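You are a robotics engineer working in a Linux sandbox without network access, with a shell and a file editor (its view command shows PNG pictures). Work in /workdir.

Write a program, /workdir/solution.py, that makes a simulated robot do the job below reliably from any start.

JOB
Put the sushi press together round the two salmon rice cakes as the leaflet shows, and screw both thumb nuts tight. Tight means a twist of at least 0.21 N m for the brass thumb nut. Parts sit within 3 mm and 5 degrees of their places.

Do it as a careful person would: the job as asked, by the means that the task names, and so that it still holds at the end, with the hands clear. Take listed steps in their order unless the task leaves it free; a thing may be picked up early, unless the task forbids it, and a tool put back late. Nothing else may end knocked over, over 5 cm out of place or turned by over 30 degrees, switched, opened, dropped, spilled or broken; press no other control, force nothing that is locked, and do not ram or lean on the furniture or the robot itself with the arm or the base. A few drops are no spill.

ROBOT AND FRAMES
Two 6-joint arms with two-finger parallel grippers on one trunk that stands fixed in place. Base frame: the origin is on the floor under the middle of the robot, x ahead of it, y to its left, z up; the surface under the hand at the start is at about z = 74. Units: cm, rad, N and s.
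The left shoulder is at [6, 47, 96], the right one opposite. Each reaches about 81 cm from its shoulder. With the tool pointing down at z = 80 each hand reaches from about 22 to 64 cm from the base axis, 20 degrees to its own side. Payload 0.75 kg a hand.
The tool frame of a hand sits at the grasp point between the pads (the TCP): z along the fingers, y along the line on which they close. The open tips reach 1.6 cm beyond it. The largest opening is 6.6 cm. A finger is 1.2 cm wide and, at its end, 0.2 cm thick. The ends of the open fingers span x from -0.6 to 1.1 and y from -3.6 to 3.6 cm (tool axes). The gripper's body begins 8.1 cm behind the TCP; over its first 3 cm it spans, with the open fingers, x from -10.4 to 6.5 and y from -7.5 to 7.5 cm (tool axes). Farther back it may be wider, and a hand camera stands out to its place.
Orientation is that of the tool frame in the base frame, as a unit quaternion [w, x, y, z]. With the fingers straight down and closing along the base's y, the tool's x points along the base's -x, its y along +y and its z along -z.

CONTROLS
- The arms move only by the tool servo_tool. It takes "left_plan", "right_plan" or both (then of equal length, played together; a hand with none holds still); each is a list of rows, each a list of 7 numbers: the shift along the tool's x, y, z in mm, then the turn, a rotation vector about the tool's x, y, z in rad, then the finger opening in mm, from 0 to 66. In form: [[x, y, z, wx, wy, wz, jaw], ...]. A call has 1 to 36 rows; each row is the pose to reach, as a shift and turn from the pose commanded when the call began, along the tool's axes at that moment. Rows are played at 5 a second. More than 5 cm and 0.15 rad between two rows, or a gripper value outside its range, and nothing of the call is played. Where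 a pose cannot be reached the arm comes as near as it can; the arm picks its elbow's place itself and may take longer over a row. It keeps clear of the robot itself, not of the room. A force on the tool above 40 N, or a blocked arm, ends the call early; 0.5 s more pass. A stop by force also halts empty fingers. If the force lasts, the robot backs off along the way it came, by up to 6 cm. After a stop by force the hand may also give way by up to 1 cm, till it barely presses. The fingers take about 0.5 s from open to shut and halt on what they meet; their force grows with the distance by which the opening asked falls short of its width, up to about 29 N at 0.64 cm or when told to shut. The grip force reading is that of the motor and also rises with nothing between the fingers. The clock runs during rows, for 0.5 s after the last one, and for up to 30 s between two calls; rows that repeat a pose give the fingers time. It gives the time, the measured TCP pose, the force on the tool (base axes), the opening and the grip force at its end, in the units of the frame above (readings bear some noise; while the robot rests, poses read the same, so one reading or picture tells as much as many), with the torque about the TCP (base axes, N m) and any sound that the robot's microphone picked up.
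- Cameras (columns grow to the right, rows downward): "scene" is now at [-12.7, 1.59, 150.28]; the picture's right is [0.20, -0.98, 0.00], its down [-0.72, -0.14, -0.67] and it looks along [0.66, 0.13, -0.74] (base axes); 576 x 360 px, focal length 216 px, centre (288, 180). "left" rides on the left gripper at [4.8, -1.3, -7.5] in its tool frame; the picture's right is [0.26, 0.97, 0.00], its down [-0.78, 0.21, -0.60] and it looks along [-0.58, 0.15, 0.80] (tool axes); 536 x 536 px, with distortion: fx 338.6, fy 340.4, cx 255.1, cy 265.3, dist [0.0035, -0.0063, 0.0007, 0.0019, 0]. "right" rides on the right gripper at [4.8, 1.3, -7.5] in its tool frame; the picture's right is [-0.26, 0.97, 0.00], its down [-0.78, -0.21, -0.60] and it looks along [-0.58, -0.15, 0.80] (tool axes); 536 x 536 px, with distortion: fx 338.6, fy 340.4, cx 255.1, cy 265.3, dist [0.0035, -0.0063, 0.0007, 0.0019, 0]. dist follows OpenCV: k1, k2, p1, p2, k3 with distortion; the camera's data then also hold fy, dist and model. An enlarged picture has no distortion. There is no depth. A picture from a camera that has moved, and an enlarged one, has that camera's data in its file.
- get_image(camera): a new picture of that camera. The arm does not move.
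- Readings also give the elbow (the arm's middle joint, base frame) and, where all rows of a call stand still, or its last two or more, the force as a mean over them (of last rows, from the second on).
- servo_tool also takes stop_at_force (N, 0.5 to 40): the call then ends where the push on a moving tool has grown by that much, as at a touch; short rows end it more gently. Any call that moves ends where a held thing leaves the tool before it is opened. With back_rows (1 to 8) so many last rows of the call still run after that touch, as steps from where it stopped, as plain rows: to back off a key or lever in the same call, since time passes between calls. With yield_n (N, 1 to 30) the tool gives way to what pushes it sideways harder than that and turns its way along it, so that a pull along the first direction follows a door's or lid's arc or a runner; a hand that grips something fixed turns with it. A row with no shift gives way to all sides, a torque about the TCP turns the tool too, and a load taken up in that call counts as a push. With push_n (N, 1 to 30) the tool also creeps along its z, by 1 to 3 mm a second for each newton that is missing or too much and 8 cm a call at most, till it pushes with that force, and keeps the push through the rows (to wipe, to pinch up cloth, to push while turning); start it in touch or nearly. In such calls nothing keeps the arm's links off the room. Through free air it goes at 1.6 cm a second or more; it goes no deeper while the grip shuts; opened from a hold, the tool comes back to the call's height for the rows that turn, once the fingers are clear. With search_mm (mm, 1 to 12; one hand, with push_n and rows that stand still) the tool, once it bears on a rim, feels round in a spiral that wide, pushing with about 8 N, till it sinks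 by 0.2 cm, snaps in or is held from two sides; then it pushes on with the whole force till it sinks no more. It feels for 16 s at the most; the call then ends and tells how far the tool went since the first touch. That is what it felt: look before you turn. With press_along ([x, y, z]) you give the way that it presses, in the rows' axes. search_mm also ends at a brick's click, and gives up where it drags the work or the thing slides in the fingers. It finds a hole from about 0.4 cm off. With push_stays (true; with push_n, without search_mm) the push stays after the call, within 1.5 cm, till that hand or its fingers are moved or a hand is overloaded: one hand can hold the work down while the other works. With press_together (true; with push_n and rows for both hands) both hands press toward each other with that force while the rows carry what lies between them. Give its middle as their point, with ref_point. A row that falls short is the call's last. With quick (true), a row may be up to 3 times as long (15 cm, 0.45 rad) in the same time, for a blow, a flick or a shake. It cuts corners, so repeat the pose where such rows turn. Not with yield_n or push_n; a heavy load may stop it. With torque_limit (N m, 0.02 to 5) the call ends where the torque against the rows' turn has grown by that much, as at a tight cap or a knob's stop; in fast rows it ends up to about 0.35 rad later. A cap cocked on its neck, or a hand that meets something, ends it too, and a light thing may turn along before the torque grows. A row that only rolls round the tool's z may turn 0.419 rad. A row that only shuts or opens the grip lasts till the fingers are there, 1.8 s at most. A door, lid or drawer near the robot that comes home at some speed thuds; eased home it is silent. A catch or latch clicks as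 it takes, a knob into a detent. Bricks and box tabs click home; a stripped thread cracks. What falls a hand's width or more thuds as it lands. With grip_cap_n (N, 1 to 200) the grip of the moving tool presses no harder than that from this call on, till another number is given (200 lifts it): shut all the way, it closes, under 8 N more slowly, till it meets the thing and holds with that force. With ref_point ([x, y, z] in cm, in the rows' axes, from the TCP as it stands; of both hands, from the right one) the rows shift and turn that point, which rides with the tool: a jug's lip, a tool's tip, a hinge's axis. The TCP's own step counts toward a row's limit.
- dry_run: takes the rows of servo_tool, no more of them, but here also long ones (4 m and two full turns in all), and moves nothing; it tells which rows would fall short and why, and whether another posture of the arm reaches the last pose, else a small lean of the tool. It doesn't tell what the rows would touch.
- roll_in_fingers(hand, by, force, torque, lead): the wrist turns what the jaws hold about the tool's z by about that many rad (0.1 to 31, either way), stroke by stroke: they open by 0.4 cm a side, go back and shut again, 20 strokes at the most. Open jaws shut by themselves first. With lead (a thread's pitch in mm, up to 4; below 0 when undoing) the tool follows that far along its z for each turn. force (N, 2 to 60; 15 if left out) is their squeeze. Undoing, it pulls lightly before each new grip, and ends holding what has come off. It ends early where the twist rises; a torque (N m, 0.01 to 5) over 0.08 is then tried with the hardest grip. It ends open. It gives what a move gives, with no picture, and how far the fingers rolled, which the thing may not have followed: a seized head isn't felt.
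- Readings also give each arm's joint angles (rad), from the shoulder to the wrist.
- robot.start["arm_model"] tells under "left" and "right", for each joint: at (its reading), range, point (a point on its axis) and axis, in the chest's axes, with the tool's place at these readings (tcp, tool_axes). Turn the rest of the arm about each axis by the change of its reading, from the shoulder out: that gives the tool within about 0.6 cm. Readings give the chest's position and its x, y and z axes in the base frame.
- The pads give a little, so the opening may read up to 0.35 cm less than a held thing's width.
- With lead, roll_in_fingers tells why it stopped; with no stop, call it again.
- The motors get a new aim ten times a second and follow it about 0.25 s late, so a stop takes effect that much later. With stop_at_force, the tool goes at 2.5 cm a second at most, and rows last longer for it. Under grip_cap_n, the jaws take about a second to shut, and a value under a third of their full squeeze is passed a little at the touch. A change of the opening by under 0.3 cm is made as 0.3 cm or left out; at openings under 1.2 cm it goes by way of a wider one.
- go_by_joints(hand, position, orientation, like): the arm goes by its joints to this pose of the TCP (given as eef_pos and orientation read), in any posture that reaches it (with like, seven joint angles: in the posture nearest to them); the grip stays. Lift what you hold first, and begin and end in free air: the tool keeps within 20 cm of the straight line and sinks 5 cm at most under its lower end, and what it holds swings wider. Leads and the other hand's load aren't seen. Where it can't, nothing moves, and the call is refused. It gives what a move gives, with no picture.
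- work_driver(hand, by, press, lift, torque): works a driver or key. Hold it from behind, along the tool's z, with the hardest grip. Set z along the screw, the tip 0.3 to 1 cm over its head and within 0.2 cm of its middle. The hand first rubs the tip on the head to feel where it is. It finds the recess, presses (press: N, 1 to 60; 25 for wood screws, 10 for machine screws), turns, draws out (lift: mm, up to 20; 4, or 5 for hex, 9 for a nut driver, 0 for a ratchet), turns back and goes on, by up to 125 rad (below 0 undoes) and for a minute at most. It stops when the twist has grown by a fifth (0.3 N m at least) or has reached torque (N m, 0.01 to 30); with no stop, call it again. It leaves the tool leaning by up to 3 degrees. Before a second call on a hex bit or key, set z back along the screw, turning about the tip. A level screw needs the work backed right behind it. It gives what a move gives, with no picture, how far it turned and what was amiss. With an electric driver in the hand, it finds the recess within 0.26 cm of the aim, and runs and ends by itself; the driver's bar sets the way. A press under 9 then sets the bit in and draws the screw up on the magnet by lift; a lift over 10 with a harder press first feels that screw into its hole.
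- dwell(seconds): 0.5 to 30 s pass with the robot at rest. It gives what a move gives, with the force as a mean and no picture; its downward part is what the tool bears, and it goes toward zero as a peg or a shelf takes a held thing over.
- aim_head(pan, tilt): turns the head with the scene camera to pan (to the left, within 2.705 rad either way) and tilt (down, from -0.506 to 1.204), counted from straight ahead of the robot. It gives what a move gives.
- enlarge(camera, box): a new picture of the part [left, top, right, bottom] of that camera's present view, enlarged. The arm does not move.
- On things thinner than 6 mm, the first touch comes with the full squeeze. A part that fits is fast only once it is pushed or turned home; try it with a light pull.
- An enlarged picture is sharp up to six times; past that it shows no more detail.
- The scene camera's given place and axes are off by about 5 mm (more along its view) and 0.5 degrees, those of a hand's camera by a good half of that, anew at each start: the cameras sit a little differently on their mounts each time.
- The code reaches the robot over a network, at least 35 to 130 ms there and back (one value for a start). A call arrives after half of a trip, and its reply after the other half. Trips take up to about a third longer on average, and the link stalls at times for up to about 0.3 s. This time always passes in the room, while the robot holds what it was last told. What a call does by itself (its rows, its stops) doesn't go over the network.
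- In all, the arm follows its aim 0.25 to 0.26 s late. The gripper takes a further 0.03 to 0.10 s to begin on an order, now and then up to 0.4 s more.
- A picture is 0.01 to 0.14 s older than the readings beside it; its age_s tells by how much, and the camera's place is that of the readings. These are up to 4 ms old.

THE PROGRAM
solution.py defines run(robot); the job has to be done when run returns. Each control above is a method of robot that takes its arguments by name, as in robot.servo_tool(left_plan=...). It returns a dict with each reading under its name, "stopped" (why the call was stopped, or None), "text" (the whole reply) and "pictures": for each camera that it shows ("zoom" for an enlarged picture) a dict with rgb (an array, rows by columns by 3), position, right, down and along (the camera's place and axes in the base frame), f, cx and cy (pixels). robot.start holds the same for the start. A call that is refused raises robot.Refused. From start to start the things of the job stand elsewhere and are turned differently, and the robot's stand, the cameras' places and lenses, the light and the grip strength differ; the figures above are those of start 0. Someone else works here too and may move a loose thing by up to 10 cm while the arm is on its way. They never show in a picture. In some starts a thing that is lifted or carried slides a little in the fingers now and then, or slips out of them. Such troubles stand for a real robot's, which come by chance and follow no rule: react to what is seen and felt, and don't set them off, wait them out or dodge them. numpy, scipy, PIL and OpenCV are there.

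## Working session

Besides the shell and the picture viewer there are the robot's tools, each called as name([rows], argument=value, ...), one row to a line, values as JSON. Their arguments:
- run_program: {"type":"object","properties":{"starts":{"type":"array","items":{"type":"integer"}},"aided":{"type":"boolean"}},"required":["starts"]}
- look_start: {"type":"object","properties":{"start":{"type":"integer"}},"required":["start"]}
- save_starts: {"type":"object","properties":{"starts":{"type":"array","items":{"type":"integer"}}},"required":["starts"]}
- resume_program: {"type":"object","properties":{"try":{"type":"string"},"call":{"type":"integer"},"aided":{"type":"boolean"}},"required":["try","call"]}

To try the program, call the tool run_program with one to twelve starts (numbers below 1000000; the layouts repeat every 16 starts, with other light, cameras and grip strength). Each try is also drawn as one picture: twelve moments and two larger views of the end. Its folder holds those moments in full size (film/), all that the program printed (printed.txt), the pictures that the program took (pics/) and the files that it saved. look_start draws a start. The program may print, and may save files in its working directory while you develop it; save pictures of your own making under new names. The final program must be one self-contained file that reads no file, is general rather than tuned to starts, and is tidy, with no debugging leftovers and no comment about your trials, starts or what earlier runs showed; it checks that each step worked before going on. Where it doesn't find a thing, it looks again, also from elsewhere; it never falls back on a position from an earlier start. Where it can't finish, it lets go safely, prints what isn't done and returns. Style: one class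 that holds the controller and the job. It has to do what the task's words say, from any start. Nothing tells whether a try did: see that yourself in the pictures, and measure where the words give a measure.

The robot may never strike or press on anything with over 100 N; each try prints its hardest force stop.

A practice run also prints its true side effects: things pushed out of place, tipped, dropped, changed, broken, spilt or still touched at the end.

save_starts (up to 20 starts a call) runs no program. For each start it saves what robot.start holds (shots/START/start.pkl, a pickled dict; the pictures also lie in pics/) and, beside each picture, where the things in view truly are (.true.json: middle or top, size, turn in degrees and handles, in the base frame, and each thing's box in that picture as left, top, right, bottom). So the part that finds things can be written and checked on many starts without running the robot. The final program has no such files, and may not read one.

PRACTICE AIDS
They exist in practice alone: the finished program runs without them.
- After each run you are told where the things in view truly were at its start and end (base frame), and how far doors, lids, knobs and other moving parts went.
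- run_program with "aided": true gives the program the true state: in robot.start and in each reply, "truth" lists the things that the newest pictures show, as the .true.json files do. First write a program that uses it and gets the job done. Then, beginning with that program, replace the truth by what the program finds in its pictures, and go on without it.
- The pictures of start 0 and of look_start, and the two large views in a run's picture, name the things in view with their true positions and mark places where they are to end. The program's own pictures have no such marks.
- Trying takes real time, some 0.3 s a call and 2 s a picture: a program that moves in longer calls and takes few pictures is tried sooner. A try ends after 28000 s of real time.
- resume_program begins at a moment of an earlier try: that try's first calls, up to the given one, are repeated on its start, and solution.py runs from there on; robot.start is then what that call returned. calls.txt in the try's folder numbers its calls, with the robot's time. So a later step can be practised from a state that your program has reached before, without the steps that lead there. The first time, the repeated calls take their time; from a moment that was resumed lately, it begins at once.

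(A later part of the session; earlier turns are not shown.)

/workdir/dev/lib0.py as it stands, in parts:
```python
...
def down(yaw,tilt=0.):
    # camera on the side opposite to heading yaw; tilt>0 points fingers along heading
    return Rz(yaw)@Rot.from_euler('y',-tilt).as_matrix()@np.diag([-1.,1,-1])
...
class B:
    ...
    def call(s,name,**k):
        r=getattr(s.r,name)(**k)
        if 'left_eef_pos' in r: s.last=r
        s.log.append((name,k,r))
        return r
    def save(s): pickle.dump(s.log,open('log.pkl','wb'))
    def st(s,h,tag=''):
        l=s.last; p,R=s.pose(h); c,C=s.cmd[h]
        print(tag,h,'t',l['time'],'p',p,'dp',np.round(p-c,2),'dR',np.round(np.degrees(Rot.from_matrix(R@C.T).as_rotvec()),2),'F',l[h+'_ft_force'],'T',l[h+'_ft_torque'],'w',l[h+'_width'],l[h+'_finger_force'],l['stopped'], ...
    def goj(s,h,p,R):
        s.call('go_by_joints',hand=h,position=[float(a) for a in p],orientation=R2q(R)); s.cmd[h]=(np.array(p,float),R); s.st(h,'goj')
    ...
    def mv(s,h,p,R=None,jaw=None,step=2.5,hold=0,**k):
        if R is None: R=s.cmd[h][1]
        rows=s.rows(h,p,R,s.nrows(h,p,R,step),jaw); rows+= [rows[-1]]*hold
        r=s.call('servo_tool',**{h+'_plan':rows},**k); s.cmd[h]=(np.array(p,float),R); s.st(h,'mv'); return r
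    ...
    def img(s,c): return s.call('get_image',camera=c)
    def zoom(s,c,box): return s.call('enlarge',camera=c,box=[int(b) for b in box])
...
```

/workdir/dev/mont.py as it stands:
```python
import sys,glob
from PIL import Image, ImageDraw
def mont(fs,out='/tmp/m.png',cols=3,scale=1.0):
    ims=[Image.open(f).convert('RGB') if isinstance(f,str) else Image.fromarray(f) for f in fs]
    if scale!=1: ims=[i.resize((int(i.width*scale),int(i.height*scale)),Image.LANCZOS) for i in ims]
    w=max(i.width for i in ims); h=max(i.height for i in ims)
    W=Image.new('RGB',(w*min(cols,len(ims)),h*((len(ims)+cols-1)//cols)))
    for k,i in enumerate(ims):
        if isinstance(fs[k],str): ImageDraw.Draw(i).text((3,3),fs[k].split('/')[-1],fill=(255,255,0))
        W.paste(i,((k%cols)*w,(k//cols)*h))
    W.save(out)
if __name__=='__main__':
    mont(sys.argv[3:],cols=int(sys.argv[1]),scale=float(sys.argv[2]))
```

View /tmp/m.png

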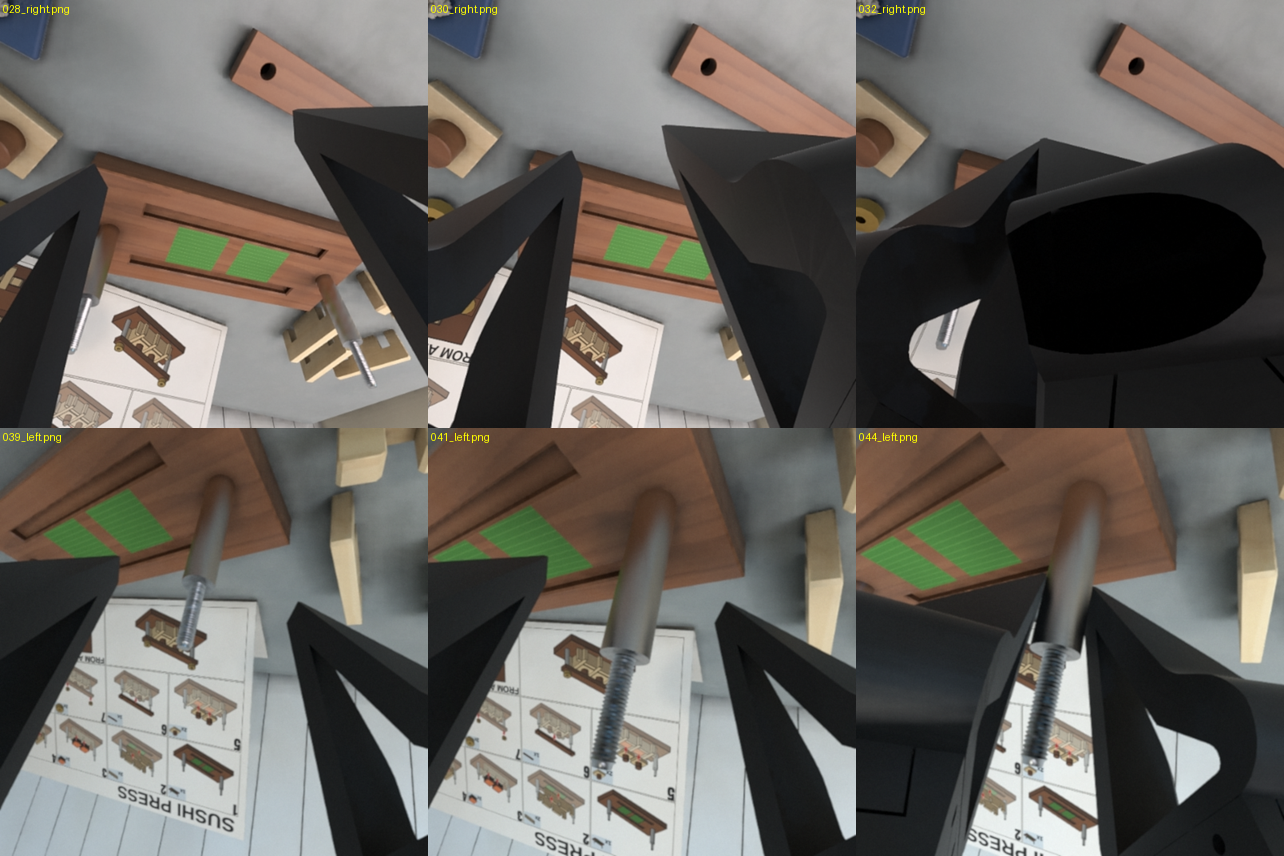

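View /tmp/m2.png

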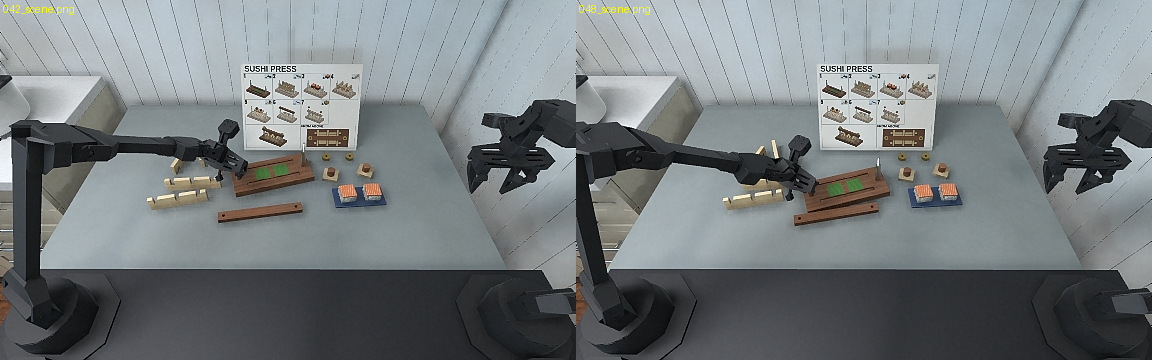

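```bash
cd /workdir; cat > solution.py <<'EOF'
import sys; sys.path.insert(0,'/workdir/dev')
from lib0 import *
def run(robot):
    b=B(robot); T=robot.start['truth']
    def zoomat(cam,P,w):
        p=b.img(cam)['pictures'][cam]
        d=np.array(P)-p['position']; z=d@p['along']
        u,v=p['cx']+p['f']*(d@p['right'])/z, p['cy']+p['f']*(d@p['down'])/z
        H,W=p['rgb'].shape[:2]; h=w*H/W
        u=np.clip(u,w/2,W-w/2); v=np.clip(v,h/2,H-h/2)
        b.zoom(cam,[u-w/2,v-h/2,u+w/2,v+h/2])
    try:
        b.goj('right',[30,-45,100],down(0))
        b.goj('left',[30,45,100],down(0))
        b.call('aim_head',pan=0.0,tilt=0.85)
        zoomat('scene',[56,5.7,78],96)
        zoomat('scene',[47,33,76],96)
        zoomat('scene',[62,31,76],96)
        zoomat('scene',[60,-21,76],96)
        zoomat('scene',[46,-22,76],96)
        zoomat('scene',[40,8,76],110)
        for h,p,yaw,tilt,P,w in [('left',[33,34,82],0.2,0.7,[43.8,34.4,76],400),('left',[34,34,81],0.2,0.8,[43.8,34.4,77],120),
              ('left',[56,44,84],-1.5,0.6,[61.7,38.1,76],260),
              ('left',[47,8,88],0.2,0.55,[56,5.7,76],400),('left',[50,18,93],-0.9,0.6,[56,5.7,76],400),
              ('left',[45,19,87],-0.4,0.8,[53,16.3,84],160),
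              ('left',[38,18,84],0.,0.5,[38.5,19.5,75.6],160)]:
            b.goj(h,p,down(yaw,tilt)); zoomat(h,P,w)
        b.goj('left',[30,45,100],down(0))
        for h,p,yaw,tilt,P,w in [('right',[42,-20,85],0.,0.6,[46.5,-19,76],260),('right',[52,-16,84],0.3,0.6,[56,-14.7,76],260),('right',[61,-23,83],0.3,0.6,[64.6,-22.3,75],160),('right',[50,-8,92],0.9,0.6,[56,5.7,76],400)]:
            b.goj(h,p,down(yaw,tilt)); zoomat(h,P,w)
        b.goj('right',[30,-45,100],down(0))
        # response test
        p0=np.array([35,5,88.]); b.goj('left',p0,down(-0.9))
        for ax in range(3):
            for s in [.2,.4,.6,.8,1.0,.8,.6,.4,.2,0,-.2,-.4,-.6,-.8,-1,-.8,-.6,-.4,-.2,0]:
                b.mv('left',p0+np.eye(3)[ax]*s)
        b.call('dwell',seconds=5); b.st('left')
        b.call('dwell',seconds=20); b.st('left')
    finally: b.save()
EOF
```

```text
(no output)
```

run_program(starts=[4], aided=true)

```text
start 4: the program ran to its end; ended at 111 s after 113 calls; force stops 0; side effects: none; picture: runs/005_start4/film.png
truly, at the start (base frame, cm): sushi press base middle [56.0, 5.7, 80.3], turned -74.0 degrees; long slotted board middle [43.8, 34.4, 76.4], turned -78.0 degrees; salmon rice cake middle [46.5, -18.9, 76.4], turned -82.0 degrees; pressing block middle [55.9, -14.7, 75.8], turned -104.0 degrees; long slotted board middle [50.6, 31.2, 76.4], turned -86.0 degrees; salmon rice cake middle [47.1, -26.9, 76.4], turned -89.0 degrees; pressing block middle [57.9, -27.0, 75.8], turned -115.0 degrees; short slotted board middle [61.7, 38.1, 76.1], turned -15.0 degrees; short slotted board middle [65.1, 31.9, 76.1], turned 19.0 degrees; short slotted board middle [61.3, 24.6, 76.1], turned 14.0 degrees; clamp bar middle [40.2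, 8.6, 74.8], turned -81.0 degrees; brass thumb nut middle [64.4, -13.8, 74.8], turned 68.0 degrees; brass thumb nut middle [64.6, -22.3, 74.8], turned 76.0 degrees; blue oblong platter middle [46.8, -22.9, 74.4], turned -86.0 degrees; leaflet middle [78.5, -4.5, 87.3], turned -90.0 degrees
truly, at the end (base frame, cm): sushi press base middle [56.0, 5.7, 80.3], turned -74.0 degrees; long slotted board middle [45.9, 34.8, 74.6], turned -83.0 degrees; salmon rice cake middle [46.5, -18.9, 76.4], turned -82.0 degrees; pressing block middle [55.9, -14.7, 75.8], turned -104.0 degrees; long slotted board middle [52.7, 31.4, 74.6], turned -88.0 degrees; salmon rice cake middle [47.1, -26.9, 76.4], turned -89.0 degrees; pressing block middle [57.9, -27.0, 75.8], turned -115.0 degrees; short slotted board middle [61.7, 38.1, 76.1], turned -15.0 degrees; short slotted board middle [65.1, 31.9, 76.1], turned 19.0 degrees; short slotted board middle [61.6, 24.6, 76.1], turned 15.0 degrees; clamp bar middle [40.2, 8.6, 74.8], turned -81.0 degrees; brass thumb nut middle [64.4, -13.8, 74.8], turned 68.0 degrees; brass thumb nut middle [64.6, -22.3, 74.8], turned 76.0 degrees; blue oblong platter middle [46.8, -22.9, 74.4], turned -86.0 degrees; leaflet middle [78.5, -4.5, 87.3], turned -90.0 degrees
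3.0 p [34.67  5.4  86.91] dp [-0.33  0.4  -2.09] dR [1.78 1.31 0.13] F [2.3, -3.4, -2.0] T [-0.06, -0.09, 0.0] w 6.61 0.0 None []
mv left t 73.8 p [34.65  5.43 86.89] dp [-0.35  0.43 -1.91] dR [1.83 1.41 0.13] F [3.6, -5.9, -0.1] T [0.1, 0.06, 0.01] w 6.61 0.0 None []
mv left t 74.5 p [34.67  5.4  86.89] dp [-0.33  0.4  -1.71] dR [1.73 1.2  0.13] F [3.0, -5.4, 0.0] T [0.1, 0.07, 0.01] w 6.61 0.0 None []
mv left t 75.3 p [34.73  5.34 86.9 ] dp [-0.27  0.34 -1.5 ] dR [1.47 1.2  0.13] F [3.2, -3.7, -1.3] T [0.07, 0.04, 0.02] w 6.61 0.1 None []
mv left t 76.1 p [34.76  5.29 86.86] dp [-0.24  0.29 -1.34] dR [1.27 1.04 0.13] F [2.0, -3.8, -0.3] T [0.1, 0.04, -0.01] w 6.61 0.1 None []
mv left t 76.9 p [34.83  5.21 86.85] dp [-0.17  0.21 -1.15] dR [1.06 0.89 0.13] F [2.5, -2.6, 0.8] T [0.08, 0.06, 0.01] w 6.61 0.1 None []
mv left t 77.7 p [34.86  5.17 86.81] dp [-0.14  0.17 -0.99] dR [1.01 0.78 0.13] F [1.7, -2.6, 1.7] T [0.11, 0.04, -0.01] w 6.61 0.0 None []
mv left t 78.5 p [34.86  5.17 86.7 ] dp [-0.14  0.17 -0.9 ] dR [0.86 0.73 0.13] F [2.1, -2.4, 0.7] T [0.11, 0.01, -0.07] w 6.61 0.0 None []
mv left t 79.3 p [34.87  5.16 86.68] dp [-0.13  0.16 -0.72] dR [0.81 0.63 0.02] F [1.0, -2.7, 0.7] T [0.1, 0.05, -0.01] w 6.61 0.0 None []
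mv left t 80.1 p [34.84  5.15 86.53] dp [-0.16  0.15 -0.67] dR [0.66 0.57 0.02] F [0.6, -1.3, 0.4] T [0.1, 0.07, 0.0] w 6.61 0.1 None []
mv left t 80.9 p [34.86  5.18 86.43] dp [-0.14  0.18 -0.57] dR [0.66 0.57 0.02] F [0.1, -1.3, 0.5] T [0.1, 0.07, -0.02] w 6.61 0.1 None []
mv left t 81.7 p [34.85  5.19 86.42] dp [-0.15  0.19 -0.78] dR [0.66 0.57 0.02] F [1.0, -1.2, 0.5] T [-0.03, 0.0, 0.02] w 6.61 0.0 None []
mv left t 82.5 p [34.81  5.22 86.4 ] dp [-0.19  0.22 -1.  ] dR [0.81 0.63 0.02] F [0.2, 0.6, -0.5] T [-0.07, -0.05, 0.0] w 6.61 0.1 None []
mv left t 83.3 p [34.76  5.3  86.41] dp [-0.24  0.3  -1.19] dR [1.01 0.78 0.13] F [-1.0, 0.4, -1.3] T [-0.09, -0.08, -0.03] w 6.61 0.0 None []
mv left t 84.1 p [34.7  5.4 86.4] dp [-0.3  0.4 -1.4] dR [1.27 1.04 0.02] F [0.2, -0.8, -1.4] T [-0.04, -0.08, -0.03] w 6.61 0.1 None []
mv left t 84.9 p [34.67  5.42 86.51] dp [-0.33  0.42 -1.49] dR [1.42 1.1  0.13] F [-0.8, 1.3, -1.4] T [-0.09, -0.09, 0.0] w 6.61 0.0 None []
 left t 90.5 p [34.7   5.39 86.62] dp [-0.3   0.39 -1.38] dR [1.27 1.04 0.02] F [0.7, -0.3, -0.2] T [0.0, -0.04, 0.02] w 6.61 0.0 None []
 left t 111.0 p [34.8   5.35 86.81] dp [-0.2   0.35 -1.19] dR [1.22 0.94 0.13] F [-0.1, -0.5, 0.2] T [-0.02, -0.02, 0.01] w 6.61 0.0 None []
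```

```bash
cd /workdir/runs/005_start4; sed -n 3,56p printed.txt | cut -c1-125 | awk 'NR<=13 || NR>14' | cut -d' ' -f1,5-22 | head -55; python3 /workdir/dev/mont.py 4 0.85 $(ls pics/*zoom.png | sort | tail -11)
```

```text
goj p [32.99 33.94 81.91] dp [-0.01 -0.06 -0.09] dR [-0.33  0.11 -0.21] F [0.4, -0.6, 1.4] T
goj p [33.93 34.11 80.89] dp [-0.07  0.11 -0.11] dR [-0.04  0.65  0.27] F [0.2, 0.6,
goj p [55.61 43.89 83.33] dp [-0.39 -0.11 -0.67] dR [0.19 0.99 0.48] F [-4.8, -0.2, 1.0] T [-0.01,
goj p [46.55  8.53 85.86] dp [-0.45  0.53 -2.14] dR [ 2.1   1.89 -0.08] F
goj p [49.7  18.11 91.15] dp [-0.3   0.11 -1.85] dR [ 1.08  1.98 -0.18] F
goj p [44.81 19.14 85.69] dp [-0.19  0.14 -1.31] dR [ 1.02  1.35 -0.45] F [3.1, -2.0,
goj p [37.8  18.46 83.47] dp [-0.2   0.46 -0.53] dR [ 0.75  0.41 -0.16] F
goj p [30.05 44.89 99.58] dp [ 0.05 -0.11 -0.42] dR [ 0.    0.69 -0.57] F
goj p [ 41.59 -20.47  84.47] dp [-0.41 -0.47 -0.53] dR [-0.95  0.66 -0.41] F [-2.3, -3.4,
goj p [ 51.51 -16.41  83.23] dp [-0.49 -0.41 -0.77] dR [-0.92  1.   -0.33] F
goj p [ 60.57 -23.56  82.11] dp [-0.43 -0.56 -0.89] dR [-0.53  1.06 -0.45] F [-4.0, -2.4,
goj p [49.52 -8.19 89.39] dp [-0.48 -0.19 -2.61] dR [-1.87  2.04  0.05] F [1.7, 1.3, -3.1]
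goj p [ 30.13 -44.87  99.65] dp [ 0.13  0.13 -0.35] dR [0.   0.57 0.46]
mv p [34.8   5.25 87.28] dp [-0.4   0.25 -0.72] dR [1.01 0.78 0.13] F [-2.6,
mv p [35.03  5.22 87.24] dp [-0.37  0.22 -0.76] dR [0.96 0.68 0.13] F [-2.6, 4.9, -0.8]
mv p [35.19  5.21 87.3 ] dp [-0.41  0.21 -0.7 ] dR [1.01 0.78 0.02] F [-3.4,
mv p [35.46  5.27 87.25] dp [-0.34  0.27 -0.75] dR [0.96 0.68 0.02] F [-4.0, 4.7, 0.3]
mv p [35.59  5.25 87.25] dp [-0.41  0.25 -0.75] dR [0.96 0.68 0.02] F [-3.2, 5.0, -0.3]
mv p [35.59  5.25 87.24] dp [-0.21  0.25 -0.76] dR [0.96 0.68 0.02] F [0.1, 0.4, 0.1]
mv p [35.55  5.33 87.13] dp [-0.05  0.33 -0.87] dR [1.06 0.89 0.13] F [1.8, -2.0, 1.1]
mv p [35.4   5.34 86.96] dp [ 0.    0.34 -1.04] dR [ 1.27 
mv p [35.25  5.3  86.94] dp [ 0.05  0.3  -1.06] dR [ 1.27  1.04
mv p [35.02  5.38 86.59] dp [ 0.02  0.38 -1.41] dR [1.42 1.1  0.13] F [3.5,
mv p [34.77  5.42 86.31] dp [-0.03  0.42 -1.69] dR [1.57 1.15 0.13] F [3.3, -5.3, -0.7]
mv p [34.52  5.53 86.13] dp [-0.08  0.53 -1.87] dR [1.93 1.36 0.08] F [3.8, -5.7, -0.6]
mv p [34.29  5.43 86.16] dp [-0.11  0.43 -1.84] dR [ 1.83  1.41 -0.03] F [3.0,
mv p [34.13  5.43 86.2 ] dp [-0.07  0.43 -1.8 ] dR [ 1.83  1.41 -0.03]
mv p [33.81  5.32 86.11] dp [-0.19  0.32 -1.89] dR [ 1.83  1.41 -0.03] F [4.3,
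mv p [33.8   5.33 86.1 ] dp [-0.4   0.33 -1.9 ] dR [ 1.83 
mv p [34.01  5.32 86.3 ] dp [-0.39  0.32 -1.7 ] dR [1.62 1.25 0.13] F [-0.3,
mv p [34.15  5.26 86.49] dp [-0.45  0.26 -1.51] dR [ 1.52  1.05 -0.03] F [-2.2,
mv p [34.4   5.25 86.59] dp [-0.4   0.25 -1.41] dR [1.32 0.89 0.13] F [-0.4,
mv p [34.59  5.25 86.75] dp [-0.41  0.25 -1.25] dR [1.06 0.89 0.13] F [-2.8, 3.4, -1.2]
mv p [34.68  5.33 86.76] dp [-0.32  0.13 -1.24] dR [1.06 0.89 0.13] F [1.1, 0.2, -0.8]
mv p [34.66  5.53 86.58] dp [-0.34  0.13 -1.42] dR [1.42 1.1  0.13] F [2.4, -3.5,
mv p [34.57  5.74 86.33] dp [-0.43  0.14 -1.67] dR [1.73 1.2  0.13] F [3.2, -5.5,
mv p [34.58  6.01 86.06] dp [-0.42  0.21 -1.94] dR [1.93 1.36 0.13] F [3.0, -6.1, -1.2]
mv p [34.6   6.22 86.15] dp [-0.4   0.22 -1.85] dR [1.93 1.36 0.13] F [4.5,
mv p [34.6   6.23 86.16] dp [-0.4   0.43 -1.84] dR [1.93 1.36 0.13] F [0.9,
mv p [34.61  6.21 86.19] dp [-0.39  0.61 -1.81] dR [1.78 1.31 0.13] F [-0.9, 0.7, -1.4]
mv p [34.79  5.92 86.59] dp [-0.21  0.52 -1.41] dR [1.37 0.99 0.13] F [-1.3, 2.2, -1.1]
mv p [34.85  5.74 86.89] dp [-0.15  0.54 -1.11] dR [1.22 0.94 0.13] F [-2.1, 2.8, -0.5]
mv p [34.87  5.54 87.15] dp [-0.13  0.54 -0.85] dR [0.96 0.68 0.13] F [-2.8, 4.0, -1.6]
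mv p [35.03  5.33 87.29] dp [ 0.03  0.53 -0.71] dR [0.76 0.52 0.13] F [-3.2, 4.8,
mv p [34.97  5.12 87.25] dp [-0.03  0.52 -0.75] dR [0.76 0.52 0.13] F [-3.2, 5.5, -1.4]
mv p [34.97  4.87 87.2 ] dp [-0.03  0.47 -0.8 ] dR [0.76 0.52 0.13] F [-3.5,
mv p [34.99  4.8  87.3 ] dp [-0.01  0.6  -0.7 ] dR [0.76 0.52 0.13]
mv p [34.95  4.52 87.26] dp [-0.05  0.52 -0.74] dR [0.81 0.63 0.13] F [-3.0, 4.7, -0.1]
mv p [34.95  4.51 87.26] dp [-0.05  0.31 -0.74] dR [0.81 0.63 0.13] F [-0.5, -0.1, -0.3]
mv p [34.87  4.62 87.1 ] dp [-0.13  0.22 -0.9 ] dR [0.86 0.73 0.13] F [1.1,
mv p [34.76  4.81 86.79] dp [-0.24  0.21 -1.21] dR [1.22 0.94 0.02] F [3.3, -3.4, -0.2]
mv p [34.72  4.93 86.62] dp [-0.28  0.13 -1.38] dR [1.37 0.99 0.13] F [3.0, -4.3, -0.2]
mv p [34.8   5.19 86.4 ] dp [-0.2   0.19 -1.6 ] dR [1.57 1.15 0.13]
```

View /tmp/m.png

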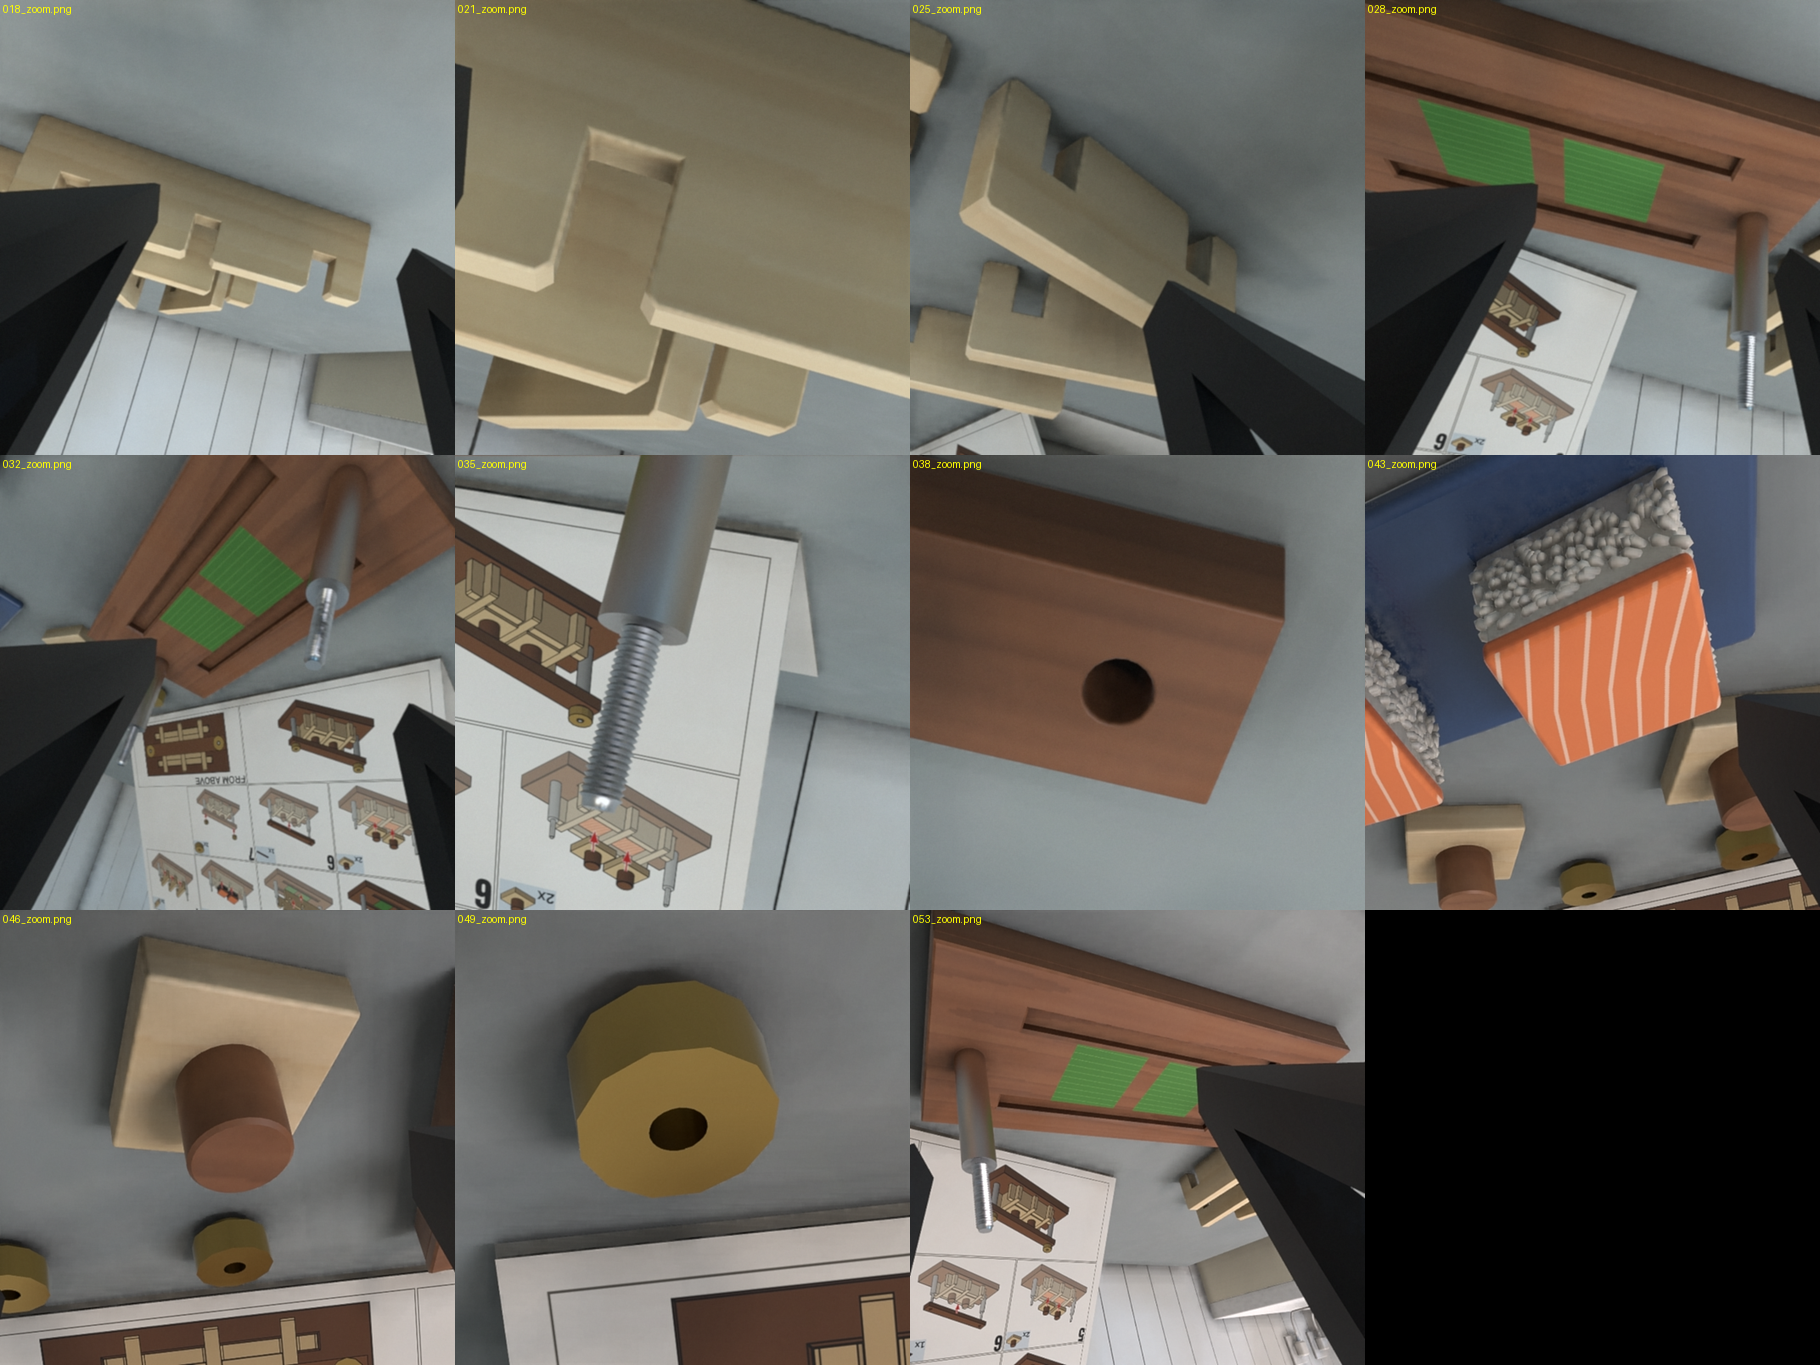

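```bash
cd /workdir
cat > solution.py <<'EOF'
import sys; sys.path.insert(0,'/workdir/dev')
from lib0 import *
def run(robot):
    b=B(robot)
    def proj(p,P):
        d=np.array(P)-p['position']; z=d@p['along']
        return np.array([p['cx']+p['f']*(d@p['right'])/z, p['cy']+p['f']*(d@p['down'])/z])
    try:
        b.goj('right',[25,-52,102],down(0))
        b.goj('left',[25,52,102],down(0))
        b.call('aim_head',pan=0.08,tilt=0.86)
        p=b.img('scene')['pictures']['scene']
        for (x0,x1,y0,y1) in [(22,84,-45,58),(22,80,8,58),(26,74,-18,28),(22,80,-42,-2)]:
            uv=np.array([proj(p,[x,y,z]) for x in (x0,x1) for y in (y0,y1) for z in (74,80)])
            b.zoom('scene',[*np.maximum(uv.min(0),0),*np.minimum(uv.max(0),[576,360])])
        for h,p,yaw,tilt in [('left',[42,31,92],0,0.3),('left',[42,31,90],-1.57,0.),('left',[59,32,92],0,0.4),('left',[50,12,96],-0.6,0.4),('left',[40,10,90],-1.57,0.3),('left',[33,18,92],-1.0,0.7)]:
            b.mv(h,p,down(yaw,tilt),step=4); r=b.img(h)
        b.mv('left',[25,52,102],down(0),step=4)
        for h,p,yaw,tilt in [('right',[41,-21,90],0.,0.2),('right',[41,-21,88],1.57,0.),('right',[54,-19,88],0.4,0.3),('right',[61,-21,88],0.4,0.5),('right',[48,-8,94],0.9,0.5),('right',[33,-15,92],1.1,0.7)]:
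            b.mv(h,p,down(yaw,tilt),step=4); r=b.img(h)
    finally: b.save()
EOF
```

```text
(no output)
```

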